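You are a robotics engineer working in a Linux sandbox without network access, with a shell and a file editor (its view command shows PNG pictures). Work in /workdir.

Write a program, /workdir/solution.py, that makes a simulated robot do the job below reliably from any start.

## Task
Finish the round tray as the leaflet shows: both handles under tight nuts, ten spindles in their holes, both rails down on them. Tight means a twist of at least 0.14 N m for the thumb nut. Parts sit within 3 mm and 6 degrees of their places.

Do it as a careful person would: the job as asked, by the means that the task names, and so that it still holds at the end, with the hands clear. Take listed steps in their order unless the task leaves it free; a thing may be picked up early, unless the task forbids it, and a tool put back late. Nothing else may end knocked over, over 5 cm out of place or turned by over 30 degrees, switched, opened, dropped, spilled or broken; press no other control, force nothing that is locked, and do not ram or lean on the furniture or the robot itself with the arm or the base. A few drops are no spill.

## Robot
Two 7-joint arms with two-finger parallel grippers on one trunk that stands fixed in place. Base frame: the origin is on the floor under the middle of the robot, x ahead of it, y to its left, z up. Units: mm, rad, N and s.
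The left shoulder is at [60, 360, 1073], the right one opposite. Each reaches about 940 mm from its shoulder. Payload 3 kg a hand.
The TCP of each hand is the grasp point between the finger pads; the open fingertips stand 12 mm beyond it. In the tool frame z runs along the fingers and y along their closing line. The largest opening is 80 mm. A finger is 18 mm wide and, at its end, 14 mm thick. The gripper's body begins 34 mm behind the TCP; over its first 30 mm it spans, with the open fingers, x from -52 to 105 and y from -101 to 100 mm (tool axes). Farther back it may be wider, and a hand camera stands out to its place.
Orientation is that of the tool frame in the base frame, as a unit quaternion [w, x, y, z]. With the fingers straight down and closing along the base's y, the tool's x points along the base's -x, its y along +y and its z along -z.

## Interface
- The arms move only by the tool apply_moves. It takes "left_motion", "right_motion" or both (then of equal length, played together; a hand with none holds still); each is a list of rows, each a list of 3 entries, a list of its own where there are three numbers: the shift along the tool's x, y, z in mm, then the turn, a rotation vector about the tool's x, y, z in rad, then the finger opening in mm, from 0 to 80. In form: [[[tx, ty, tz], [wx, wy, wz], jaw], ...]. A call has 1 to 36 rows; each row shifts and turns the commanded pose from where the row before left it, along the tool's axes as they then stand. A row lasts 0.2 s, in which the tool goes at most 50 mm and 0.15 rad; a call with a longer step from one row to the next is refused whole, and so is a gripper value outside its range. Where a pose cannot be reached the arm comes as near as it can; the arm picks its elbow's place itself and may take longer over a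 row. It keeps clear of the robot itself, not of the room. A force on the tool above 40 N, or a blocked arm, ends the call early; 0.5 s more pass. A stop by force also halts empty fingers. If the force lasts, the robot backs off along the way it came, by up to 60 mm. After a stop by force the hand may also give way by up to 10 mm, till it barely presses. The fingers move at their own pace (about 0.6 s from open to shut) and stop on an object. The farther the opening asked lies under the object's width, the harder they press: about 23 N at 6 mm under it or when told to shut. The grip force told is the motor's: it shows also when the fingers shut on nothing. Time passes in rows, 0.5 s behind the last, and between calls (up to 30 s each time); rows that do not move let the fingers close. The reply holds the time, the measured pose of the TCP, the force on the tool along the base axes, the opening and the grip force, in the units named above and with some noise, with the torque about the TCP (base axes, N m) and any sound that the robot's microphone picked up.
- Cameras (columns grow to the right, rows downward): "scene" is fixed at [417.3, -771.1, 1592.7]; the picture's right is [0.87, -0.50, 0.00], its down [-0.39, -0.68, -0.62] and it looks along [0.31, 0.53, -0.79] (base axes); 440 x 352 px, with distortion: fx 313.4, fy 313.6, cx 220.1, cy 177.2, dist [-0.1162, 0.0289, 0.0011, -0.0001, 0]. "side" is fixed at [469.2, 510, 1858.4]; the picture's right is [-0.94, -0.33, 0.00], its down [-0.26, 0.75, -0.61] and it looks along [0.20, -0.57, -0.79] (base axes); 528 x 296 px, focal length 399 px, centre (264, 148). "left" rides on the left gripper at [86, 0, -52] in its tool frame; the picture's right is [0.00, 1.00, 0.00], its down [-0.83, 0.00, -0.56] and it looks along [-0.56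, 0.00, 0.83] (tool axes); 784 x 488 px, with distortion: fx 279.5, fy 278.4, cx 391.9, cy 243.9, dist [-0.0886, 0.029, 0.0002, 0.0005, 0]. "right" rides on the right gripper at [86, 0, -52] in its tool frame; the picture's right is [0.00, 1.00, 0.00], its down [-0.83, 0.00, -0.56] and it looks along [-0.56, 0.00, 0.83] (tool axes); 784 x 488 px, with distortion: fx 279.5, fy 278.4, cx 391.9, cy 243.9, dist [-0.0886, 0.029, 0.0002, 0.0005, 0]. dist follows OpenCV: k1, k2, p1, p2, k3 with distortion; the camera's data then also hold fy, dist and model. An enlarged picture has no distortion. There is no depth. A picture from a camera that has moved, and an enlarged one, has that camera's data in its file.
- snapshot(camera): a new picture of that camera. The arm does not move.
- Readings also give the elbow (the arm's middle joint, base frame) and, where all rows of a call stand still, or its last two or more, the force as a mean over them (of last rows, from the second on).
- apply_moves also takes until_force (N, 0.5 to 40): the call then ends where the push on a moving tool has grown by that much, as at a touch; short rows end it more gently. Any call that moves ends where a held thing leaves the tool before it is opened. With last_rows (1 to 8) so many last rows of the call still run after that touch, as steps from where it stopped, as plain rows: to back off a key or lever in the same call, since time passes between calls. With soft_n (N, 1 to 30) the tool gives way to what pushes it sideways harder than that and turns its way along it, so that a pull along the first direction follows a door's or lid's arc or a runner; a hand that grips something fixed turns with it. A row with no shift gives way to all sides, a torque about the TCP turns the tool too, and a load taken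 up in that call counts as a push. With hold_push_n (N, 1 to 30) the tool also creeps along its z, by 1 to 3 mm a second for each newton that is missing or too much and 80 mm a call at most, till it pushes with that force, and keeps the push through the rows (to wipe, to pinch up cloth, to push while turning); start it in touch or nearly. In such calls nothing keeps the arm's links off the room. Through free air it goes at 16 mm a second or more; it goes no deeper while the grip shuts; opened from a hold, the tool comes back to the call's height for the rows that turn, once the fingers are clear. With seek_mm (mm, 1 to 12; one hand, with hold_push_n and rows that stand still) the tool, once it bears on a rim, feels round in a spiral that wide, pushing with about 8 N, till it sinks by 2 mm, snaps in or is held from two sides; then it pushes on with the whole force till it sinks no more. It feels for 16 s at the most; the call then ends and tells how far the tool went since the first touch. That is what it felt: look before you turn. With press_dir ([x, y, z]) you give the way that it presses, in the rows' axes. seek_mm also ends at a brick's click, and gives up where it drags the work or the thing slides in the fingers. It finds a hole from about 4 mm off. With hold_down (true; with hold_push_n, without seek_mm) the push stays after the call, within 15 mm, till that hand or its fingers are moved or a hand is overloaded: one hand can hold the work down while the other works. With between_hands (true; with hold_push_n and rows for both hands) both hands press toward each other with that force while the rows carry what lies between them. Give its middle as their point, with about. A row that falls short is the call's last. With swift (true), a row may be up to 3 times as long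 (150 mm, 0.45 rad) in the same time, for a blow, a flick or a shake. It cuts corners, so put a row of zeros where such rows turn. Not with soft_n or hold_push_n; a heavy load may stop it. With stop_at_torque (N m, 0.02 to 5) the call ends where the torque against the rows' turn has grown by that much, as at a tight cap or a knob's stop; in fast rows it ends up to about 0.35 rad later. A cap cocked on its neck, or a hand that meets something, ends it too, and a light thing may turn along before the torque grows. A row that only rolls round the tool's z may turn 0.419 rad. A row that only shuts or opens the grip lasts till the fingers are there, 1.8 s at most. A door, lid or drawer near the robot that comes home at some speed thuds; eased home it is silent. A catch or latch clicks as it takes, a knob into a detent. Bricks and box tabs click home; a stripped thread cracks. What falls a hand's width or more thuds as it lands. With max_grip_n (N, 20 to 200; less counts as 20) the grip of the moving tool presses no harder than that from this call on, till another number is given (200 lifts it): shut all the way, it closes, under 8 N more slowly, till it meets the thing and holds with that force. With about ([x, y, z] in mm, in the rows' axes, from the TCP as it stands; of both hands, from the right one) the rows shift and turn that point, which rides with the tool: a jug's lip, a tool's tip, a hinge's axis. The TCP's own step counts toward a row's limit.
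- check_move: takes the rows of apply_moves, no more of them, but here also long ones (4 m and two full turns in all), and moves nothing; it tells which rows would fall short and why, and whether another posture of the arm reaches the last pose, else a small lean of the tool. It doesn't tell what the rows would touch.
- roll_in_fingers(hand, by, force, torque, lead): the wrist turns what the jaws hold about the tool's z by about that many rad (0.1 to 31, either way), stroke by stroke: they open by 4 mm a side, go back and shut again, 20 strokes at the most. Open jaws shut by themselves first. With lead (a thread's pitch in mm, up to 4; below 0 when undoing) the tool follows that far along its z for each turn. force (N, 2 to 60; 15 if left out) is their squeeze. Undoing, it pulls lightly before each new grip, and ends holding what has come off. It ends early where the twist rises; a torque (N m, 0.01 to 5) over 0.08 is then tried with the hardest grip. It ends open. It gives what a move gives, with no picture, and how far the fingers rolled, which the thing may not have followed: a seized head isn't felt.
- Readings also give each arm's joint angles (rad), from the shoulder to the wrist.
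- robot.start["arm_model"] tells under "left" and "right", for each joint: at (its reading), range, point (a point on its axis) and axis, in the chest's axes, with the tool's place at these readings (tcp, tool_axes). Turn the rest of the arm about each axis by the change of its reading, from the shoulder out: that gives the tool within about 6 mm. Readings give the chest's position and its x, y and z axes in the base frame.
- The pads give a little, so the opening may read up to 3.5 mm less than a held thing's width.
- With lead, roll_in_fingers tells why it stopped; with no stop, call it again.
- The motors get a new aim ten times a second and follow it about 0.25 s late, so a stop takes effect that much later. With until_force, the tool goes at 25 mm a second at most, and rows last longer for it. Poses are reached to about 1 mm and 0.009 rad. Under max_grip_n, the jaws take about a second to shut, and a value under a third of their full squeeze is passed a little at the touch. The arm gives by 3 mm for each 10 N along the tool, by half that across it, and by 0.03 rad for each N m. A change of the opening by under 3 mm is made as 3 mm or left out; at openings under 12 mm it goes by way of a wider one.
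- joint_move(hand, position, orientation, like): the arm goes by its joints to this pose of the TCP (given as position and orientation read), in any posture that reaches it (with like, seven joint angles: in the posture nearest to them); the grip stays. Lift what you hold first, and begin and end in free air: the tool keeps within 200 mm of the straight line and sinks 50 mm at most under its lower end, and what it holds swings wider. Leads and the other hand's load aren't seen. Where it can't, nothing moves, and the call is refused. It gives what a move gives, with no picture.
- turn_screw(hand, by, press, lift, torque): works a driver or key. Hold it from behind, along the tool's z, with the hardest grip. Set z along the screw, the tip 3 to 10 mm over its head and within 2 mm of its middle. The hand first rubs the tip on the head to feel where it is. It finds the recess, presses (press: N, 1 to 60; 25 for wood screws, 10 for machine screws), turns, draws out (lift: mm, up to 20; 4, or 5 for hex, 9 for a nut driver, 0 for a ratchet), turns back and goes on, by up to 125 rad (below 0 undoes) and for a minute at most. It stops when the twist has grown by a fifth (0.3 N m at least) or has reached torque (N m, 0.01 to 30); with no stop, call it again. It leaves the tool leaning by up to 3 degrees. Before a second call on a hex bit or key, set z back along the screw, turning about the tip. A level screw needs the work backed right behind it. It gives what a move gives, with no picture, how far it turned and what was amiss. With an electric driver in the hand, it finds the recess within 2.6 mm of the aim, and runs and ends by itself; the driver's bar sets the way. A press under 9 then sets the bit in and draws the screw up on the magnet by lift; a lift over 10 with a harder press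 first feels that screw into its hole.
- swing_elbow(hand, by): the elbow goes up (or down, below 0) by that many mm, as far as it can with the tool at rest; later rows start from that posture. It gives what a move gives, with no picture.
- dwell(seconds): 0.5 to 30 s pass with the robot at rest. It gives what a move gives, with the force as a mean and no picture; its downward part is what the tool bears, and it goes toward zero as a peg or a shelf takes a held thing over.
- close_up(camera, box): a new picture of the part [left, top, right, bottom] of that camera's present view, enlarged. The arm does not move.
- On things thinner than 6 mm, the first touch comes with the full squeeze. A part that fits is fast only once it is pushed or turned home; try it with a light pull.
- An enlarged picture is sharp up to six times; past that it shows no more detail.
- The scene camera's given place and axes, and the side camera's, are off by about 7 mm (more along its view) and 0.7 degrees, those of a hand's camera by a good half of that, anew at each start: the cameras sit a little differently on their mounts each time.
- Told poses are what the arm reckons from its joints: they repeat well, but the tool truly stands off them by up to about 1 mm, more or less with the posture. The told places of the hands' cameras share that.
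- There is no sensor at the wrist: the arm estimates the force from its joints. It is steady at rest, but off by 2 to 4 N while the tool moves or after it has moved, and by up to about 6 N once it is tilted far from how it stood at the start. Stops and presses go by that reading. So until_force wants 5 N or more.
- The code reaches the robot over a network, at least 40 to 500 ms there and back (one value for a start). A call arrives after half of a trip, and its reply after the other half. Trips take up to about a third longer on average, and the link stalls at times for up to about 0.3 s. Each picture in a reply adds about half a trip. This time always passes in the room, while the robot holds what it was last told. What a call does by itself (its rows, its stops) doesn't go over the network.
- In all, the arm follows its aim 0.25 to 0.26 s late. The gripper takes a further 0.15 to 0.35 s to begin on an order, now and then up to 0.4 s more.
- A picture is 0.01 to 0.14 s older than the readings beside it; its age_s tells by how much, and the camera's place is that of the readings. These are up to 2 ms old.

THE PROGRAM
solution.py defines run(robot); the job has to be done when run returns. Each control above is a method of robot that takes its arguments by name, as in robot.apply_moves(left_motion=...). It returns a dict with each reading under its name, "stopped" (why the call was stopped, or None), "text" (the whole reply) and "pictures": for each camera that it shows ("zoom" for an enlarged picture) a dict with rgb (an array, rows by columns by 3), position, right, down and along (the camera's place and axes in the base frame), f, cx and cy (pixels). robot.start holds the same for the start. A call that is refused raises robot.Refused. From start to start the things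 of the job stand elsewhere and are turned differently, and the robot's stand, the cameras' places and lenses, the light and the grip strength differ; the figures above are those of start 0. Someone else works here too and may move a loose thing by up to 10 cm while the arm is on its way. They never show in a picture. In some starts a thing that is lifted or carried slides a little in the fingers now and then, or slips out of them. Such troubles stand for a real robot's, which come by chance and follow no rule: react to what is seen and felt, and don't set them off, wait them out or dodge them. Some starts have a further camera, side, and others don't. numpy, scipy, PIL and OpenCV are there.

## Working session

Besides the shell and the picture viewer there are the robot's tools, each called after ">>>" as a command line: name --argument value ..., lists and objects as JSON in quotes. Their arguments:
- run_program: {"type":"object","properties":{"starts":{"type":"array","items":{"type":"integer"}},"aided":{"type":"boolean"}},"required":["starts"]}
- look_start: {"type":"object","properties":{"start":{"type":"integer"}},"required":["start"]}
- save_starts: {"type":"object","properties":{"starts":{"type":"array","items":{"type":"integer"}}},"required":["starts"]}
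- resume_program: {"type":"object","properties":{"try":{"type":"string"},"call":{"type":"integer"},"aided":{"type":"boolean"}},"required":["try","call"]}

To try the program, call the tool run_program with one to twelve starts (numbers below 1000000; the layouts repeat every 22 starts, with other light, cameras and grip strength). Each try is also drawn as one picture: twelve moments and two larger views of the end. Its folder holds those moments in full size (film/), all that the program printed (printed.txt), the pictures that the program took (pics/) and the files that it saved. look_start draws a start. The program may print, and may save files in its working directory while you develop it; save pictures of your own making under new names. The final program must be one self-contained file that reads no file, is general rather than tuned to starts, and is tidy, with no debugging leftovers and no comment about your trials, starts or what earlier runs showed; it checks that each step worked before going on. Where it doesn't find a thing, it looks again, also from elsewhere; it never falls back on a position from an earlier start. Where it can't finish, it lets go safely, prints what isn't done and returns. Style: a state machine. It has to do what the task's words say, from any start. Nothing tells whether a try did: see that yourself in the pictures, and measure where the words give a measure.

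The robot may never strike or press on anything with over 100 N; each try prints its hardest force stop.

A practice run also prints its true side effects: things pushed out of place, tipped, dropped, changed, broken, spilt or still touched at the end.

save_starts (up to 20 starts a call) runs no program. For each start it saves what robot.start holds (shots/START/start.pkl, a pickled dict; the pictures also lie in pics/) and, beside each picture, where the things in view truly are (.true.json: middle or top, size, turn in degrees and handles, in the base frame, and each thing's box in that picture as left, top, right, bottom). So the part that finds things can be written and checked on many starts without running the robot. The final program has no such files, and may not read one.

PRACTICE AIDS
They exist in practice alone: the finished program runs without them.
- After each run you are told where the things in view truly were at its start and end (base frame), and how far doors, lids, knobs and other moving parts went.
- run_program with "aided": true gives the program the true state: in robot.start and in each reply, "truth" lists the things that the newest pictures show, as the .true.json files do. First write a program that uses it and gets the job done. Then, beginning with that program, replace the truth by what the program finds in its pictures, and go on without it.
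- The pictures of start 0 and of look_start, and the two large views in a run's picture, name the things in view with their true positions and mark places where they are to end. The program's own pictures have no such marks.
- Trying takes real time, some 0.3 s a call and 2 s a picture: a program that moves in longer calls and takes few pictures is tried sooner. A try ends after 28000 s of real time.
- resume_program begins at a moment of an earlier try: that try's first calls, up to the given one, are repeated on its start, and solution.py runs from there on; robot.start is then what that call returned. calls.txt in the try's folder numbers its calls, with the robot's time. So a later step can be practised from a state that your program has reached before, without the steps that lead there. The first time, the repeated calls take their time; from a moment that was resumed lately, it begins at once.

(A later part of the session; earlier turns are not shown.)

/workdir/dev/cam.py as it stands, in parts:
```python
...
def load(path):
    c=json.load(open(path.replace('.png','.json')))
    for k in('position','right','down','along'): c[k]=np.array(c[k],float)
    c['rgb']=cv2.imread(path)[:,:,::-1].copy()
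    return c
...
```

```bash
cd /workdir; ls; ls dev runs; cat dev/vis.py
```

```text
dev
pics
runs
shots
solution.py
start0
dev:
base.py
cam.py
exp.py
geo1.py
geo2.py
ovs.py
p1.py
shapes.py
sheet.py
vis.py

runs:
003_start0
004_start0
005_start0
006_start0
007_start0
008_start0
009_start0
010_start0
import numpy as np, cv2
from scipy.spatial.transform import Rotation
from scipy.optimize import least_squares

def pose(rot=None, pos=(0, 0, 0)):
    out = np.eye(4)
    if rot is not None:
        out[:3, :3] = rot
    out[:3, 3] = pos
    return out

def turn(vector):
    return Rotation.from_rotvec(vector).as_matrix()

def flat(x, y, z, yaw=0.0):
    return pose(turn([0, 0, yaw]), (x, y, z))

def nudge(six):
    return pose(turn(six[3:]), six[:3])

def carry(frame, points):
    return np.asarray(points, float) @ frame[:3, :3].T + frame[:3, 3]

inv = np.linalg.inv
CAMERA = pose(turn([0, -np.arcsin(0.5626), 0]) @ turn([0, 0, np.pi / 2]), (86.5, 0, -52.15))

def ring(radius, z=0.0, count=32, centre=(0, 0)):
    a = np.arange(count) * 2 * np.pi / count
    return np.column_stack([centre[0] + radius * np.cos(a), centre[1] + radius * np.sin(a), np.full(count, float(z))])

def block(xs, ys, zs):
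    return np.array([(x, y, z) for x in xs for y in ys for z in zs], float)

DARK, TEAL, BRASS, PIN, PALE = (-.33, -.34, -.33), (-1, .4, 0), (.35, 0, -1), (.6, 0, -1), (.33, .34, .33)

class Shape:
    def __init__(self, solids=(), rims=()):
        self.solids, self.rims = list(solids), list(rims)

def turned(profile, tone):
    return [(np.vstack([ring(r0, z0), ring(r1, z1)]), tone) for (r0, z0), (r1, z1) in zip(profile, profile[1:])]

def finger_blocks(opening):
    half = opening / 2
    out = []
    for side in (1, -1):
        out.append(block((-10, 10), (side * (half - .3), side * (half + 15)), (-11, 11.5)))
        out.append(np.vstack([block((-10, 10), (side * (half + 6), side * (half + 16)), (-8,)),
                              block((-12, 12), (side * (half + 12), side * (half + 28)), (-28, -45))]))
    return out

class View:
    def __init__(self, picture, mount, opening=80.0):
        u, _, vt = np.linalg.svd(np.column_stack([picture[k] for k in ('right', 'down', 'along')]))
        self.told = pose(u @ vt, picture['position'])
        self.tool = self.told @ inv(CAMERA)
        self.remount(mount)
        self.focal = np.array([picture['f'], picture.get('fy', picture['f'])])
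        self.centre = np.array([picture['cx'], picture['cy']])
        self.dist = np.array(picture.get('dist', np.zeros(5)), float)
        self.rgb = np.asarray(picture['rgb'], np.float32)
        self.opening = opening

    def remount(self, mount):
        self.frame = self.told @ nudge(mount)
        self.inward = inv(self.frame)

    def project(self, points):
        p = carry(self.inward, points)
        x, y = (p[..., k] / np.maximum(p[..., 2], 1.0) for k in (0, 1))
        k1, k2, p1, p2, k3 = self.dist
        r2 = np.minimum(x * x + y * y, 4.0)
        gain = 1 + r2 * (k1 + r2 * (k2 + r2 * k3))
        bent = np.stack([x * gain + 2 * p1 * x * y + p2 * (r2 + 2 * x * x),
                         y * gain + 2 * p2 * x * y + p1 * (r2 + 2 * y * y)], -1)
        return bent * self.focal + self.centre

    def on_level(self, pixels, z):
        matrix = np.array([[self.focal[0], 0, self.centre[0]], [0, self.focal[1], self.centre[1]], [0, 0, 1]])
        flat_ = cv2.undistortPointsIter(np.asarray(pixels, float).reshape(-1, 1, 2), matrix, self.dist, None, None, (3, 40, 1e-8)).reshape(-1, 2)
        rays = np.column_stack([flat_, np.ones(len(flat_))]) @ self.frame[:3, :3].T
        eye = self.frame[:3, 3]
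        return eye + rays * ((z - eye[2]) / np.minimum(rays[:, 2:], -1e-3))

    def sample(self, pixels):
        p = pixels.astype(np.float32)
        return cv2.remap(self.rgb, p[..., 0], p[..., 1], cv2.INTER_CUBIC, borderMode=cv2.BORDER_REPLICATE)

    def inside(self, pixels, margin=3):
        size = np.array(self.rgb.shape[1::-1])
        return ((pixels >= margin) & (pixels < size - margin)).all(-1)

    def fingers(self):
        return [carry(self.tool, b) for b in finger_blocks(self.opening)]

def hull(pixels):
    order = cv2.convexHull(pixels.astype(np.float32), returnPoints=False).ravel()
    corners = pixels[order]
    sides = np.roll(corners, -1, 0) - corners
    lengths = np.maximum(np.linalg.norm(sides, axis=1), 1e-9)
    return order, corners, np.column_stack([sides[:, 1], -sides[:, 0]]) / lengths[:, None], lengths

def covered(pixels, outline, margin):
    _, corners, normals, _ = outline
    return (pixels @ normals.T - (corners * normals).sum(1)).max(1) < margin

def contour(view, shape, where, hiders=(), spacing=4.0):
    """Points of the shape that lie on its outline in the view, with the outline's normals and tones."""
    hulls = [hull(view.project(carry(where, cloud))) for cloud, _ in shape.solids]
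    points, normals, tones = [np.zeros((0, 3))], [np.zeros((0, 2))], [np.zeros((0, 3))]
    for (cloud, tone), (order, _, outward, lengths) in zip(shape.solids, hulls):
        if tone is None:
            continue
        ends = np.cumsum(lengths)
        marks = np.arange(spacing / 2, min(ends[-1], 4000), spacing)
        side = np.searchsorted(ends, marks)
        share = ((ends[side] - marks) / lengths[side])[:, None]
        points.append(cloud[order[side]] * share + cloud[np.roll(order, -1)[side]] * (1 - share))
        normals.append(outward[side])
        tones.append(np.tile(tone, (len(side), 1)))
    points, normals, tones = map(np.vstack, (points, normals, tones))
    beyond = view.project(carry(where, points)) + 0.7 * normals
    free = np.ones(len(points), bool)
    for outline in hulls:
        free &= ~covered(beyond, outline, 0)
    points, normals, tones = [points[free]], [normals[free]], [tones[free]]
    for loop, tone in shape.rims:
        pixels = view.project(carry(where, loop))
        along = np.roll(pixels, -1, 0) - np.roll(pixels, 1, 0)
        outward = np.column_stack([along[:, 1], -along[:, 0]]) / np.maximum(np.linalg.norm(along, axis=1), 1e-9)[:, None]
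        outward *= np.sign(((pixels - pixels.mean(0)) * outward).sum())
        points.append(loop), normals.append(outward), tones.append(np.tile(tone, (len(loop), 1)))
    points, normals, tones = map(np.vstack, (points, normals, tones))
    pixels = view.project(carry(where, points))
    keep = view.inside(pixels) & (carry(view.inward @ where, points)[:, 2] > 20)
    for cloud in [*view.fingers(), *hiders]:
        keep &= ~covered(pixels, hull(view.project(cloud)), 1.5)
    return points[keep], normals[keep], tones[keep]

def edges(view, pixels, normals, tones, reach):
    """How far along each normal the edge lies at which the tone falls off, and whether there is one."""
    step = max(0.4, reach / 16)
    half = int(np.ceil(reach / step)) + 3
    offsets = np.arange(-half, half + 1) * step
    across = normals[:, ::-1] * (1, -1)
    lines = pixels[:, None] + offsets[None, :, None] * normals[:, None]
    colour = sum(view.sample(lines + shift * across[:, None]) for shift in (-1, 0, 1)) / 3
    level = (colour * tones[:, None]).sum(2)
    fall = (level[:, :-4] + level[:, 1:-3] - level[:, 3:-1] - level[:, 4:]) / (6 * step)
    offsets = offsets[2:-2]
    peak = (fall[:, 1:-1] >= fall[:, :-2]) & (fall[:, 1:-1] > fall[:, 2:])
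    merit = peak * fall[:, 1:-1] * (1 - 0.5 * (offsets[1:-1] / (reach + step)) ** 2)
    best, rows = merit.argmax(1) + 1, np.arange(len(pixels))
    before, top, after = (fall[rows, best + k] for k in (-1, 0, 1))
    found = merit.max(1) > 0.6 + 0.012 * colour.mean(2).max(1)
    return offsets[best] + step * np.clip(0.5 * (before - after) / np.minimum(before - 2 * top + after, -1e-6), -1, 1), found

def fit(views, shape, guess, spread, reach=3.0, hiders=(), in_hand=False):
    """Moves the guess, within its spread (3 mm, 3 rad in its own axes), till the shape's outline lies on the edges.

    Returns the pose and the share of the outline that the pictures bear out."""
    spread = np.maximum(np.asarray(spread, float), 1e-6)
    change, share = np.zeros(6), 0.0
    for span in np.geomspace(reach, 0.6, 6).tolist() + [0.6]:
        seen = []
        for view in views:
            base = view.tool @ guess if in_hand else guess
            where = base @ nudge(change)
            points, normals, tones = contour(view, shape, where, hiders)
            if len(points) < 6:
                continue
            scale = view.focal[0] / np.median(carry(view.inward @ where, points)[:, 2])
            pixels = view.project(carry(where, points))
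            width = max(span * scale, 1.5)
            offsets, found = edges(view, pixels, normals, tones, width)
            seen.append((view, base, points, normals, (pixels * normals).sum(1) + offsets, found, width))
        if not seen:
            return guess, 0.0
        found, width = np.concatenate([s[5] for s in seen]), np.concatenate([np.full(len(s[5]), s[6]) for s in seen])

        def misses(six):
            return np.concatenate([(v.project(carry(base @ nudge(six), p)) * n).sum(1) - at for v, base, p, n, at, _, _ in seen])
        miss = misses(change)
        slope = np.column_stack([(misses(change + 1e-4 * unit) - miss) / 1e-4 for unit in np.eye(6)])
        step = np.zeros(6)
        for softness in (1.0, 0.5, 0.3, 0.3):
            weight = found / (1 + ((miss + slope @ step) / (softness * width)) ** 2) ** 2 / (0.8 * width) ** 2
            step = np.linalg.solve(slope.T @ (slope * weight[:, None]) + np.diag(spread ** -2.0),
                                   -slope.T @ (weight * miss) - change / spread ** 2)
        change = change + step
        share = float(np.mean(found & (abs(miss + slope @ step) < 0.6 * width)))
    return guess @ nudge(change), share

def draw(view, shape, where, img=None, up=2, hiders=(), col=(0, 255, 0)):
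    if img is None:
        img = cv2.resize(view.rgb[:, :, ::-1].astype(np.uint8), None, fx=up, fy=up, interpolation=cv2.INTER_CUBIC)
    p, n, t = contour(view, shape, where, hiders)
    if len(p):
        for u, v in (view.project(carry(where, p)) + 0.5) * up - 0.5:
            cv2.circle(img, (int(u * 16), int(v * 16)), 16, col, -1, cv2.LINE_AA, 4)
    return img
```

```bash
cd /workdir; cat dev/shapes.py; cat dev/exp.py; cat dev/p1.py
```

```text
HOLE_RING = 143.0
HOLE_ANGLES = np.radians([-40, -20, 0, 20, 40, 140, 160, 180, 200, 220])
HOLES = np.column_stack([HOLE_RING * np.cos(HOLE_ANGLES), HOLE_RING * np.sin(HOLE_ANGLES), np.zeros(10)])
TRAY = Shape(rims=[(ring(4.25, 0, 24, h), DARK) for h in HOLES] + [(ring(160, 0, 200), PALE)])

def spindle_shape():
    half = [(8, 0), (7.8, 3.7), (6.45, 10.3), (7.95, 12), (7.95, 17)]
    pin = [(4, 17), (4, 27), (3, 28)]
    mirrored = [[(r, -z) for r, z in profile] for profile in (half, pin)]
    return Shape(turned(half, TEAL) + turned(mirrored[0], TEAL) + turned(pin, None) + turned(mirrored[1], PIN))

def handle_shape():
    solids = [(np.vstack([ring(10.9, z, 32, (side * x, 0)) for z in (0, 2.5) for x in (36, 59)]), DARK) for side in (1, -1)]
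    path = [(34, 2.5, 0)] + [(15 + 19 * np.cos(a), 14.3 + 19 * np.sin(a), a) for a in np.linspace(0, np.pi / 2, 5)]
    path += [(-x, z, np.pi - a) for x, z, a in path[::-1]]
    hoops = [carry(pose(turn([0, -a, 0]), (x, 0, z)), ring(5, 0, 16)) for x, z, a in path]
    solids += [(np.vstack(pair), DARK) for pair in zip(hoops, hoops[1:])]
    return Shape(solids, [(ring(3.75, 2.5, 24, (side * 58, 0)), PALE) for side in (1, -1)])

def rail_shape():
    def at(angle, radius=HOLE_RING):
        return radius * np.cos(angle) - HOLE_RING, radius * np.sin(angle)
    angles = np.radians(np.linspace(-42, 42, 17))
    cuts = [np.array([(*at(a, HOLE_RING + w), z) for w in (-9.9, 9.9) for z in (0.7, 13.3)]) for a in angles]
    solids = [(np.vstack(pair), DARK) for pair in zip(cuts, cuts[1:])]
    solids += [(np.vstack([ring(9.9, z, 32, at(a)) for z in (0.7, 13.3)]), DARK) for a in angles[[0, -1]]]
    return Shape(solids, [(ring(4.7, 13.5, 24, at(a)), DARK) for a in HOLE_ANGLES[:5]])

SPINDLE, HANDLE, RAIL = spindle_shape(), handle_shape(), rail_shape()
NUT = Shape(turned([(7, 0), (7, 4.5), (10, 7.5), (10, 17), (6.5, 20), (1, 21)], BRASS))
import pickle
np.set_printoptions(precision=2,suppress=True,linewidth=250)
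R0=np.diag([-1.,1.,-1.])
def qmat(q): return Rotation.from_quat([q[1],q[2],q[3],q[0]]).as_matrix()
def attitude(yaw,lean=(0,0)): return turn([lean[1],-lean[0],0])@turn([0,0,yaw])@R0
def rv(R): return Rotation.from_matrix(R[:3,:3]).as_rotvec()
def six(T): return np.r_[T[:3,3],np.degrees(rv(T))]
def split(R):
    z=R[:,2]; h=np.hypot(z[0],z[1]); lean=z[:2]/max(h,1e-9)*np.arctan2(h,-z[2])
    M=turn([lean[1],-lean[0],0]).T@R@R0; yaw=np.arctan2(M[1,0],M[0,0])
    return (yaw+2*np.pi if yaw<-2.0 else yaw),lean
class Arm:
    def __init__(s,robot,side):
        s.r=robot; s.side=side; s.ap=None; s.upd(robot.start); s.jaw=80. if s.w>70 else (s.w if s.g<3 else 0.)
        s.mount=np.zeros(6); s.n=0; s.log=[]
    @property
    def T(s): return pose(s.R,s.p)
    def upd(s,rep,sync=True):
        s.rep=rep
        s.p=np.array(rep[s.side+'_position'],float); s.R=qmat(rep[s.side+'_orientation'])
        s.f=np.array(rep[s.side+'_ft_force']); s.t=np.array(rep[s.side+'_ft_torque']); s.w=rep[s.side+'_width']
        s.q=np.array(rep[s.side+'_joint angles']); s.g=rep[s.side+'_grip_force']
        if sync or np.linalg.norm(s.ap-s.p)>2.5: s.ap=s.p.copy(); s.aR=s.R.copy()
        else: s.ap=(s.ap+s.p)/2; s.aR=s.aR@turn(rv(s.aR.T@s.R)/2)
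    def say(s,tag,rep):
        extra=[l for l in rep['text'].split('\n') if not l.startswith(('left_','right_','chest','clock','right joints','left joints'))]
        print(tag,'->',s.p,'yaw %.2f'%split(s.R)[0],'f',s.f,'t',s.t,'w',s.w,s.g,rep['stopped'],extra,rep['clock'])
    def go(s,p=None,yaw=None,lean=None,jaw=None,step=40,still=0,**kw):
        y0,l0=split(s.aR)
        p=s.ap if p is None else np.array(p,float)
        yaw=y0 if yaw is None else yaw; lean=l0 if lean is None else np.array(lean,float)
        if jaw is not None:s.jaw=jaw
        n=int(max(1,np.ceil(np.linalg.norm(p-s.ap)/step),np.ceil((abs(yaw-y0)+np.linalg.norm(lean-l0))/0.14)))
        rows=[];pc,Rc=s.ap,s.aR
        for i in range(1,n+1):
            t=i/n; pn=s.ap+(p-s.ap)*t; Rn=attitude(y0+(yaw-y0)*t,l0+(lean-l0)*t)
            rows.append([(Rc.T@(pn-pc)).tolist(),rv(Rc.T@Rn).tolist(),float(s.jaw)]); pc,Rc=pn,Rn
        rows+=[[[0,0,0],[0,0,0],float(s.jaw)]]*still
        for i in range(0,len(rows),36):
            rep=s.r.apply_moves(**{s.side+'_motion':rows[i:i+36]},**kw)
            if rep['stopped']: break
        s.ap,s.aR=pc,Rc
        s.upd(rep,sync=bool(rep['stopped']) or 'hold_push_n' in kw or 'soft_n' in kw)
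        s.say(f'{s.side[0]} go {p} {kw or ""}',rep)
        return rep
    def goT(s,T,**kw):
        yaw,lean=split(T[:3,:3]); return s.go(T[:3,3],yaw,lean,**kw)
    def settle(s,T,tol=0.45,n=4):
        for i in range(n):
            s.goT(T,still=2,step=10)
            if np.linalg.norm((s.p-T[:3,3])[:2])<tol: break
    def call(s,name,**kw):
        rep=getattr(s.r,name)(**kw); s.upd(rep); s.say(f'{name} {kw}',rep); return rep
    def keep(s,tag,p):
        s.log.append((tag,p,s.p.copy(),s.rep[s.side+'_orientation'],s.w)); pickle.dump(s.log,open(f'log_{s.side}.pkl','wb'))
        return View(p,s.mount,s.w)
    def look(s,tag=''):
        return s.keep(tag,s.r.snapshot(camera=s.side)['pictures'][s.side])
    def zoom(s,P,half_mm,tag=''):
        cam=s.T@CAMERA
        v=View(dict(position=cam[:3,3],right=cam[:3,0],down=cam[:3,1],along=cam[:3,2],f=279.5,fy=278.4,cx=391.9,cy=243.9,dist=[-0.0886,0.029,0.0002,0.0005,0],rgb=np.zeros((2,2,3))),s.mount)
        u,w=v.project(P); half=np.clip(half_mm*279.5/carry(v.inward,P)[2],41,240)
        u=np.clip(u,half*1.6,784-half*1.6); w=np.clip(w,half,488-half)
        return s.keep(tag,s.r.close_up(camera=s.side,box=[int(u-half*1.6),int(w-half),int(u+half*1.6),int(w+half)])['pictures']['zoom'])
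    def show(s,v,*items):
        img=None
        for sh,w in items: img=draw(v,sh,w,img,up=1)
        cv2.imwrite(f'ov_{s.n:02d}.png',img); s.n+=1
MOUNT0=np.array([3.0,-1.12,-0.85,*np.radians([-0.29,-0.48,0.21])])
def yaw_of(T): return np.arctan2(T[1,0],T[0,0])
def run(robot):
    R=Arm(robot,'right'); L=Arm(robot,'left'); R.mount=MOUNT0
    L.go([400,420,1050],0)
    R.go([757,-256,900],0,(0,0))
    R.go([757,-256,779],0,(0,0),still=2)
    R.go([757,-256,765],step=0.6,until_force=5)
    print(R.rep['text'].split('\n')[0])
    def raw(d,n=1,**kw):
        rep=robot.apply_moves(right_motion=[[list(R.R.T@np.array(d,float)),[0,0,0],R.jaw]]*n+[[[0,0,0],[0,0,0],R.jaw]]*0,**kw); R.upd(rep); R.say(f'raw {d} {n} {kw}',rep)
        print('    tray',[t['centre'] for t in rep.get('truth',[]) if 'tray' in t['name']])
    for i in range(4): raw([0,0,-0.7])
    for i in range(8): raw([-1,0,0])
    for i in range(3): raw([-1,0,0],5)
    R.look()
    R.go(R.p+[0,0,60]); R.go([560,-256,850],1.57,jaw=0); R.go([555,-256,762],still=2)
    for f in (2,3,4,5,7):
        raw([1,0,0],12,until_force=f)
    R.go(R.p+[-20,0,0]); R.go(R.p+[0,0,100])
```

View /workdir/start0/pics/000_scene.png

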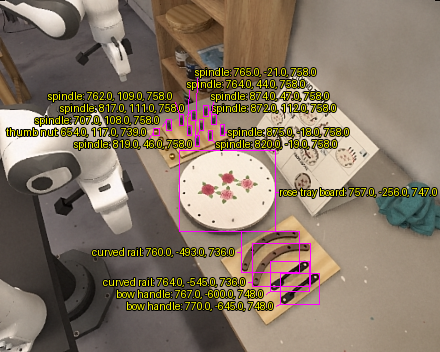

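View /workdir/start0/pics/000_right.png

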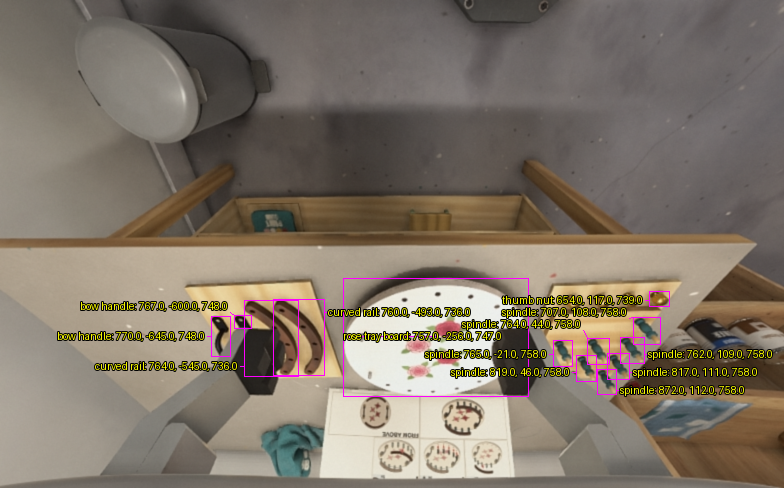

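```bash
cd /workdir; ls runs/008_start0 runs/008_start0/pics runs/009_start0 runs/010_start0 | head -150; cat dev/sheet.py dev/ovs.py; cat dev/geo1.py; nproc; free -g
```

```text
runs/008_start0:
calls.txt
film
film.png
geo0.pkl
pics
printed.txt
solution.py

runs/008_start0/pics:
000_left.json
000_left.png
000_right.json
000_right.png
000_scene.json
000_scene.png
000_side.json
000_side.png
004_right.json
004_right.png
006_right.json
006_right.png
008_right.json
008_right.png
011_right.json
011_right.png
013_right.json
013_right.png
016_right.json
016_right.png
018_right.json
018_right.png
020_right.json
020_right.png
023_right.json
023_right.png
027_right.json
027_right.png
029_right.json
029_right.png
032_right.json
032_right.png
033_zoom.json
033_zoom.png
034_zoom.json
034_zoom.png
036_right.json
036_right.png
037_zoom.json
037_zoom.png
039_zoom.json
039_zoom.png
041_right.json
041_right.png
042_zoom.json
042_zoom.png
043_zoom.json
043_zoom.png
046_right.json
046_right.png
047_zoom.json
047_zoom.png
048_zoom.json
048_zoom.png
052_right.json
052_right.png
054_right.json
054_right.png
057_right.json
057_right.png
060_right.json
060_right.png
061_zoom.json
061_zoom.png
066_right.json
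066_right.png
067_zoom.json
067_zoom.png
073_right.json
073_right.png
075_zoom.json
075_zoom.png
077_right.json
077_right.png
078_zoom.json
078_zoom.png
080_right.json
080_right.png
081_zoom.json
081_zoom.png
084_right.json
084_right.png
085_zoom.json
085_zoom.png
087_right.json
087_right.png
088_zoom.json
088_zoom.png

runs/009_start0:
calls.txt
film
film.png
log_left.pkl
log_right.pkl
ov_00.png
ov_01.png
ov_02.png
ov_03.png
ov_04.png
pics
printed.txt
solution.py

runs/010_start0:
calls.txt
film
film.png
log_right.pkl
pics
printed.txt
solution.py
import cv2,pickle,numpy as np,sys
def sheet(log,idx,name,cols=3,s=0.75):
    ims=[]
    for i in idx:
        im=cv2.resize(log[i][1]['rgb'][:,:,::-1],(int(784*s),int(488*s)),interpolation=cv2.INTER_AREA); cv2.putText(im,f'{i} {log[i][0]}',(5,25),0,0.8,(0,0,255),2); ims.append(im)
    while len(ims)%cols: ims.append(ims[0]*0)
    cv2.imwrite(name,np.vstack([np.hstack(ims[k:k+cols]) for k in range(0,len(ims),cols)]))
if __name__=='__main__':
    log=pickle.load(open(sys.argv[1],'rb'))
    idx=list(eval(sys.argv[2])) if sys.argv[2]!='all' else range(len(log))
    sheet(log,idx,sys.argv[3],int(sys.argv[4]) if len(sys.argv)>4 else 3,float(sys.argv[5]) if len(sys.argv)>5 else 0.7)
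import cv2,glob,numpy as np,sys
fs=sorted(glob.glob(sys.argv[1])); cols=int(sys.argv[3]) if len(sys.argv)>3 else 2; s=float(sys.argv[4]) if len(sys.argv)>4 else 1
ims=[]
for f in fs:
    im=cv2.resize(cv2.imread(f),(int(784*s),int(488*s)),interpolation=cv2.INTER_AREA); cv2.putText(im,f.split('/')[-1][:-4],(5,20),0,0.6,(0,0,255),2); ims.append(im)
while len(ims)%cols: ims.append(ims[0]*0)
cv2.imwrite(sys.argv[2],np.vstack([np.hstack(ims[k:k+cols]) for k in range(0,len(ims),cols)]))
import sys; sys.path.insert(0,'dev')
from base import *
from scipy.optimize import least_squares
from scipy.ndimage import map_coordinates
log=pickle.load(open('runs/008_start0/geo0.pkl','rb'))
# nominal mount
for l in log[:4]:
    c=l[1]; R=qmat(l[3]); A=np.array([c['right'],c['down'],c['along']]).T
    print(R.T@(c['position']-l[2]), (R.T@A).round(4).ravel())
def cam(c,m):
    A=np.array([c['right'],c['down'],c['along']]).T
    u,_,vt=np.linalg.svd(A); A=u@vt
    d=dict(c); d['position']=c['position']+A@m[:3]; B=A@Rot.from_rotvec(m[3:]).as_matrix()
    d['right'],d['down'],d['along']=B.T
    return d
def circle_edges(c,P,r,w=3,pol=1,n=32):
    a=np.arange(n)*2*np.pi/n; ring=np.c_[np.cos(a),np.sin(a),0*a]
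    uv=project(c,P+r*ring); t=np.roll(uv,-1,0)-np.roll(uv,1,0); nn=np.c_[t[:,1],-t[:,0]]; nn/=np.linalg.norm(nn,axis=1)[:,None]
    nn*=np.sign(((uv-uv.mean(0))*nn).sum(1))[:,None]
    s=np.arange(-w,w+.01,.25); pts=uv[:,None]+s[None,:,None]*nn[:,None]
    g=c['rgb'].astype(float).mean(2); pr=map_coordinates(g,[pts[...,1],pts[...,0]],order=3,mode='nearest')
    d=pol*np.gradient(pr,axis=1); k=d[:,1:-1].argmax(1)+1; i=np.arange(n)
    off=s[k]+0.25*0.5*(d[i,k-1]-d[i,k+1])/(d[i,k-1]-2*d[i,k]+d[i,k+1]-1e-9)
    ok=(d[i,k]>3)&(uv[:,0]>3)&(uv[:,0]<780)&(uv[:,1]>3)&(uv[:,1]<470)
    return ring[ok],(uv+off[:,None]*nn)[ok],nn[ok]
def blobs(c):
    g=c['rgb'].astype(np.float32).mean(2); bg=cv2.morphologyEx(g,cv2.MORPH_CLOSE,np.ones((25,25)))
    m=((g<0.55*bg)&(bg>120)).astype(np.uint8); n,lab,st,ce=cv2.connectedComponentsWithStats(m)
    return ce[1:][(st[1:,4]>8)&(st[1:,4]<500)]
ang=np.radians([-40,-20,0,20,40,140,160,180,200,220])
def holes(t,Rr,ang): return np.c_[t[0]+Rr*np.cos(ang+t[3]),t[1]+Rr*np.sin(ang+t[3]),0*ang+t[2]]
t0=np.array([757,-256,758,np.radians(3)])
obs=[]
for i in range(11):
    c=log[i][1]; b=blobs(c); uv=project(c,holes(t0,145,ang))
    for j in range(10):
        d=np.linalg.norm(b-uv[j],axis=1)
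        if d.min()<14 and 8<uv[j,0]<776 and 8<uv[j,1]<(470 if 300<uv[j,0]<480 else 315): obs.append((i,j,b[d.argmin()]))
def res(x):
    H=holes(x[6:10],145,ang); H[:,:2]+=x[10:].reshape(10,2)
    return np.concatenate([project(cam(log[i][1],x[:6]),H[j])[0]-uv for i,j,uv in obs]+[x[10:]*0.01])
x=np.r_[np.zeros(6),t0,np.zeros(20)]
r=least_squares(res,x,loss='soft_l1',f_scale=0.5); x=r.x
print(len(obs),np.median(abs(r.fun)),x[:3],np.degrees(x[3:6]),x[6:10])
H=holes(x[6:10],145,ang); H[:,:2]+=x[10:].reshape(10,2); ctr=H.mean(0); print(ctr)
print(np.linalg.norm((H-ctr)[:,:2],axis=1)); a=np.degrees(np.arctan2(*(H-ctr)[:,1::-1].T)); print(a,np.diff(a)%360)
for i in range(11):
    e=[project(cam(log[i][1],x[:6]),H[j])[0]-uv for k,j,uv in obs if k==i]; print(i,len(e),np.median(e,0),np.std(e,0))
pickle.dump((x[:6],H),open('/tmp/mount0.pkl','wb'))
2
               total        used        free      shared  buff/cache   available
Mem:               3           0           3           0           0           3
Swap:              0           0           0
```

```bash
cd /workdir; ls shots/0 shots/0/pics; python3 -c "
import pickle,json,numpy as np
s=pickle.load(open('shots/0/start.pkl','rb'))
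print(s.keys())
print(s['text'])
print(json.dumps(s['arm_model']['right'],indent=0,default=lambda a:np.asarray(a).tolist())[:2500].replace('\n',''))
print(s['pictures'].keys())
print({k:(v if k!='rgb' else v.shape) for k,v in s['pictures']['scene'].items()})
"
```

```text
shots/0:
pics
start.pkl

shots/0/pics:
000_left.json
000_left.png
000_left.true.json
000_right.json
000_right.png
000_right.true.json
000_scene.json
000_scene.png
000_scene.true.json
000_side.json
000_side.png
000_side.true.json
dict_keys(['stopped', 'text', 'clock', 'left_position', 'left_orientation', 'left_ft_force', 'left_ft_torque', 'left_width', 'left_grip_force', 'left_joint angles', 'left_elbow', 'right_position', 'right_orientation', 'right_ft_force', 'right_ft_torque', 'right_width', 'right_grip_force', 'right_joint angles', 'right_elbow', 'chest position', 'chest axes', 'pictures', 'arm_model'])
clock: 0.0
left_position: [572.8, 110.3, 1053.4]
left_orientation: [0.001, -0.001, 1.0, -0.001]
left_ft_force: [-0.1, 0.0, 0.0]
left_ft_torque: [0.0, -0.01, 0.0]
left_width: 79.9
left_grip_force: 0.2
left_joint angles: [0.365, 0.082, 0.091, 2.014, -0.007, 1.044, 0.461]
left_elbow: [158.0, 315.0, 1380.9]
right_position: [411.3, -329.7, 1000.7]
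right_orientation: [0.001, 0.001, 1.0, 0.001]
right_ft_force: [0.0, 0.0, 0.0]
right_ft_torque: [0.0, -0.01, 0.0]
right_width: 79.9
right_grip_force: 0.0
right_joint angles: [0.014, -0.518, 0.075, 2.779, 0.051, 0.88, 0.049]
right_elbow: [-25.0, -354.8, 1387.8]
chest position: [-0.1, 0.2, 1073.0]
chest axes: [[1.0, 0.0, 0.0], [0.0, 1.0, 0.0], [0.0, 0.0, 1.0]]
{"at": [0.01379,-0.51854,0.07575,2.77822,0.05027,0.87895,0.04887],"range": [[-2.86234,2.86234],[-1.72788,1.72788],[-2.86234,2.86234],[0.10472,3.03687],[-2.86234,2.86234],[-0.57596,3.12414],[-3.64774,2.07694]],"point": [[60.0,-360.0,0.0],[60.0,-360.0,0.0],[-96.6,-362.2,274.5],[-25.3,-354.9,315.2],[322.8,-333.9,134.5],[322.8,-333.9,134.5],[411.0,-329.6,27.7]],"axis": [[0.0,0.0,1.0],[-0.0138,0.9999,0.0],[-0.4956,-0.0068,0.8685],[-0.0795,0.9961,-0.0375],[0.7707,0.0375,-0.6361],[-0.0476,0.9989,0.0012],[0.0023,0.0013,-1.0]],"slides": [false,false,false,false,false,false,false],"tcp": [411.2,-329.5,-72.3],"tool_axes": [[-1.0,0.0013,-0.0023],[0.0013,1.0,0.0013],[0.0023,0.0013,-1.0]]}
dict_keys(['scene', 'right', 'left', 'side'])
{'position': array([ 417.3, -771.1, 1592.7]), 'right': array([ 0.8679, -0.4968,  0.    ]), 'down': array([-0.3912, -0.6835, -0.6162]), 'along': array([ 0.3061,  0.5348, -0.7876]), 'f': 313.4, 'cx': 220.1, 'cy': 177.2, 'fy': 313.6, 'dist': array([-1.162e-01,  2.890e-02,  1.100e-03, -1.000e-04,  0.000e+00]), 'model': 'radial', 'age_s': 0.101, 'rgb': (352, 440, 3)}
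```

```bash
cd /workdir; python3 dev/sheet.py runs/008_start0/geo0.pkl 'range(0,12)' /tmp/a.png 3 0.66; python3 dev/sheet.py runs/008_start0/geo0.pkl 'range(12,40,2)' /tmp/b.png 3 0.66; cat runs/010_start0/printed.txt | cut -c1-260 | head -60
```

```text
l go [ 400.  420. 1050.]  -> [ 399.   420.1 1049.6] yaw 0.00 f [-1.6 -1.1 -1.7] t [ 0.1  -0.16 -0.09] w 79.9 0.0 None [] 2.5
r go [ 757. -256.  900.]  -> [ 757.4 -256.3  901.5] yaw -0.00 f [-0.2 -1.2 -0.1] t [ 0.03 -0.17 -0.12] w 79.9 0.1 None [] 6.0
r go [ 757. -256.  779.]  -> [ 756.5 -256.4  778.4] yaw -0.00 f [-1.  -0.7  1.5] t [ 0.14 -0.42  0.03] w 79.9 0.2 None [] 8.7
r go [ 757. -256.  765.] {'until_force': 5} -> [ 756.5 -255.4  772.5] yaw -0.00 f [-0.1 -0.6  1.3] t [ 0.24 -0.34 -0.02] w 79.9 0.0 stopped in row 15 (right hand): the force on the tool passed its limit at 40 N (the readings are from after the stop); the comma
clock: 12.3
raw [0, 0, -0.7] 1 {} -> [ 756.5 -255.3  772.4] yaw -0.00 f [-1.5 -0.4  5.8] t [ 0.19 -0.32 -0.02] w 79.9 0.0 None ['stops so far: 1, the hardest at 40 N'] 14.1
    tray [[757.0, -256.0, 747.0]]
raw [0, 0, -0.7] 1 {} -> [ 756.5 -255.3  772.4] yaw -0.00 f [-1.6 -0.4  5.9] t [ 0.21 -0.31 -0.02] w 79.9 0.1 None ['stops so far: 1, the hardest at 40 N'] 15.0
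    tray [[757.0, -256.0, 747.0]]
raw [0, 0, -0.7] 1 {} -> [ 756.5 -255.3  772.4] yaw -0.00 f [-0.4 -0.1  0.9] t [ 0.21 -0.33 -0.02] w 79.9 0.1 stopped in row 1 (right hand): the force on the tool passed its limit at 40 N (the readings are from after the stop); the commanded pose is now the me
    tray [[757.0, -256.0, 747.0]]
raw [0, 0, -0.7] 1 {} -> [ 756.4 -255.2  772.4] yaw -0.00 f [-0.8  0.   0.8] t [ 0.2  -0.36 -0.02] w 79.9 0.0 None ['stops so far: 2, the hardest at 40 N'] 17.1
    tray [[757.0, -256.0, 747.0]]
raw [-1, 0, 0] 1 {} -> [ 756.2 -255.2  772.4] yaw -0.00 f [-0.9  0.   0.6] t [ 0.2  -0.37 -0.02] w 79.9 0.0 None ['stops so far: 2, the hardest at 40 N'] 18.0
    tray [[757.0, -256.0, 747.0]]
raw [-1, 0, 0] 1 {} -> [ 755.  -255.6  772.5] yaw -0.00 f [0.8 0.  3.3] t [ 0.12 -0.21  0.07] w 79.9 0.1 None ['stops so far: 2, the hardest at 40 N'] 19.0
    tray [[757.0, -256.0, 747.0]]
raw [-1, 0, 0] 1 {} -> [ 754.2 -255.2  772.6] yaw -0.00 f [ 1.4 -1.2  3.6] t [ 0.26 -0.09  0.06] w 79.9 0.1 None ['stops so far: 2, the hardest at 40 N'] 20.0
    tray [[757.0, -256.0, 747.0]]
raw [-1, 0, 0] 1 {} -> [ 753.  -255.4  772.3] yaw -0.00 f [ 0.8 -1.5  3.3] t [ 0.36 -0.14  0.05] w 79.9 0.0 None ['stops so far: 2, the hardest at 40 N'] 20.9
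    tray [[757.0, -256.0, 747.0]]
raw [-1, 0, 0] 1 {} -> [ 752.3 -255.4  772.6] yaw -0.00 f [ 0.5 -1.2  4.1] t [ 0.24 -0.17  0.01] w 79.9 0.1 None ['stops so far: 2, the hardest at 40 N'] 21.9
    tray [[757.0, -256.0, 747.0]]
raw [-1, 0, 0] 1 {} -> [ 750.8 -255.4  772.3] yaw -0.00 f [ 1.1 -0.5  3.9] t [ 0.13 -0.19 -0.01] w 79.9 0.1 None ['stops so far: 2, the hardest at 40 N'] 22.9
    tray [[757.0, -256.0, 747.0]]
raw [-1, 0, 0] 1 {} -> [ 750.  -255.2  772.3] yaw -0.00 f [ 1.2 -0.7  4.4] t [ 0.22 -0.17 -0.03] w 79.9 0.1 None ['stops so far: 2, the hardest at 40 N'] 23.9
    tray [[757.0, -256.0, 747.0]]
raw [-1, 0, 0] 1 {} -> [ 748.6 -255.9  772.7] yaw -0.00 f [-1.3 -1.2  0.4] t [ 0.26 -0.38  0.04] w 79.9 0.1 stopped in row 1 (right hand): the force on the tool passed its limit at 40 N (the readings are from after the stop); the commanded pose is now the meas
    tray [[757.0, -256.0, 747.0]]
raw [-1, 0, 0] 5 {} -> [ 744.3 -255.2  773.5] yaw -0.00 f [ 0.1 -0.5  0.6] t [ 0.27 -0.21 -0.03] w 79.9 0.1 None ['stops so far: 3, the hardest at 40 N'] 27.7
    tray [[757.0, -256.0, 747.0]]
raw [-1, 0, 0] 5 {} -> [ 739.2 -255.5  773.3] yaw -0.00 f [-0.4 -1.   0.9] t [ 0.29 -0.28 -0.03] w 79.9 0.1 None ['stops so far: 3, the hardest at 40 N'] 29.5
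    tray [[757.0, -256.0, 747.0]]
raw [-1, 0, 0] 5 {} -> [ 733.9 -255.7  773.2] yaw -0.00 f [ 0.3 -1.   1. ] t [ 0.25 -0.1  -0.05] w 79.9 0.0 None ['stops so far: 3, the hardest at 40 N'] 31.3
    tray [[757.0, -256.0, 747.0]]
r go [ 733.9 -255.7  833.2]  -> [ 733.6 -255.6  832.9] yaw -0.00 f [-1.4 -0.9 -0.5] t [ 0.22 -0.28 -0.02] w 79.9 0.3 None ['stops so far: 3, the hardest at 40 N'] 32.9
r go [ 560. -256.  850.]  -> [ 560.4 -255.5  850.4] yaw 1.57 f [-0.4 -0.9  1.1] t [ 0.18 -0.2   0.09] w 0.0 18.0 None ['stops so far: 3, the hardest at 40 N'] 36.0
r go [ 555. -256.  762.]  -> [ 554.7 -256.4  761.7] yaw 1.57 f [-1.5 -1.6  0.2] t [ 0.25 -0.36 -0.01] w 0.0 18.0 None ['stops so far: 3, the hardest at 40 N'] 37.8
raw [1, 0, 0] 12 {'until_force': 2} -> [ 557.4 -256.2  761.4] yaw 1.57 f [-0.6 -1.3  2.2] t [ 0.1  -0.29 -0.04] w 0.0 17.8 stopped in row 4 (right hand): the force on the tool changed by as much as was asked; the commanded pose now lies on the row's line, as f
    tray [[757.0, -256.0, 747.0]]
raw [1, 0, 0] 12 {'until_force': 3} -> [ 568.5 -256.6  762.1] yaw 1.57 f [-1.8 -0.9  1.3] t [ 0.07 -0.37  0.05] w 0.0 17.7 None ['stops so far: 3, the hardest at 40 N'] 42.6
    tray [[757.0, -256.0, 747.0]]
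raw [1, 0, 0] 12 {'until_force': 4} -> [ 580.8 -256.3  761.6] yaw 1.57 f [-0.9  0.   1.6] t [-0.12 -0.28 -0.01] w 0.0 18.0 None ['stops so far: 3, the hardest at 40 N'] 45.9
    tray [[757.0, -256.0, 747.0]]
raw [1, 0, 0] 12 {'until_force': 5} -> [ 591.8 -256.3  761.8] yaw 1.57 f [-3.8 -0.3  0.9] t [-0.04 -0.32 -0.02] w 0.0 17.6 None ['stops so far: 3, the hardest at 40 N'] 49.1
    tray [[764.0, -256.0, 747.0]]
raw [1, 0, 0] 12 {'until_force': 7} -> [ 604.3 -256.3  762.1] yaw 1.57 f [-3.6 -1.7  0.3] t [ 0.09 -0.25 -0.04] w 0.0 18.3 None ['stops so far: 3, the hardest at 40 N'] 52.2
    tray [[777.0, -256.0, 747.0]]
r go [ 584.3 -256.3  762.1]  -> [ 584.3 -256.4  761.3] yaw 1.57 f [-0.2 -0.7  0.8] t [ 0.26 -0.16  0.02] w 0.0 17.6 None ['stops so far: 3, the hardest at 40 N'] 53.2
r go [ 584.3 -256.4  861.3]  -> [ 584.8 -256.3  861.2] yaw 1.57 f [-0.7 -0.5  0.8] t [-0.04 -0.1  -0.07] w 0.0 17.7 None ['stops so far: 3, the hardest at 40 N'] 54.6
```

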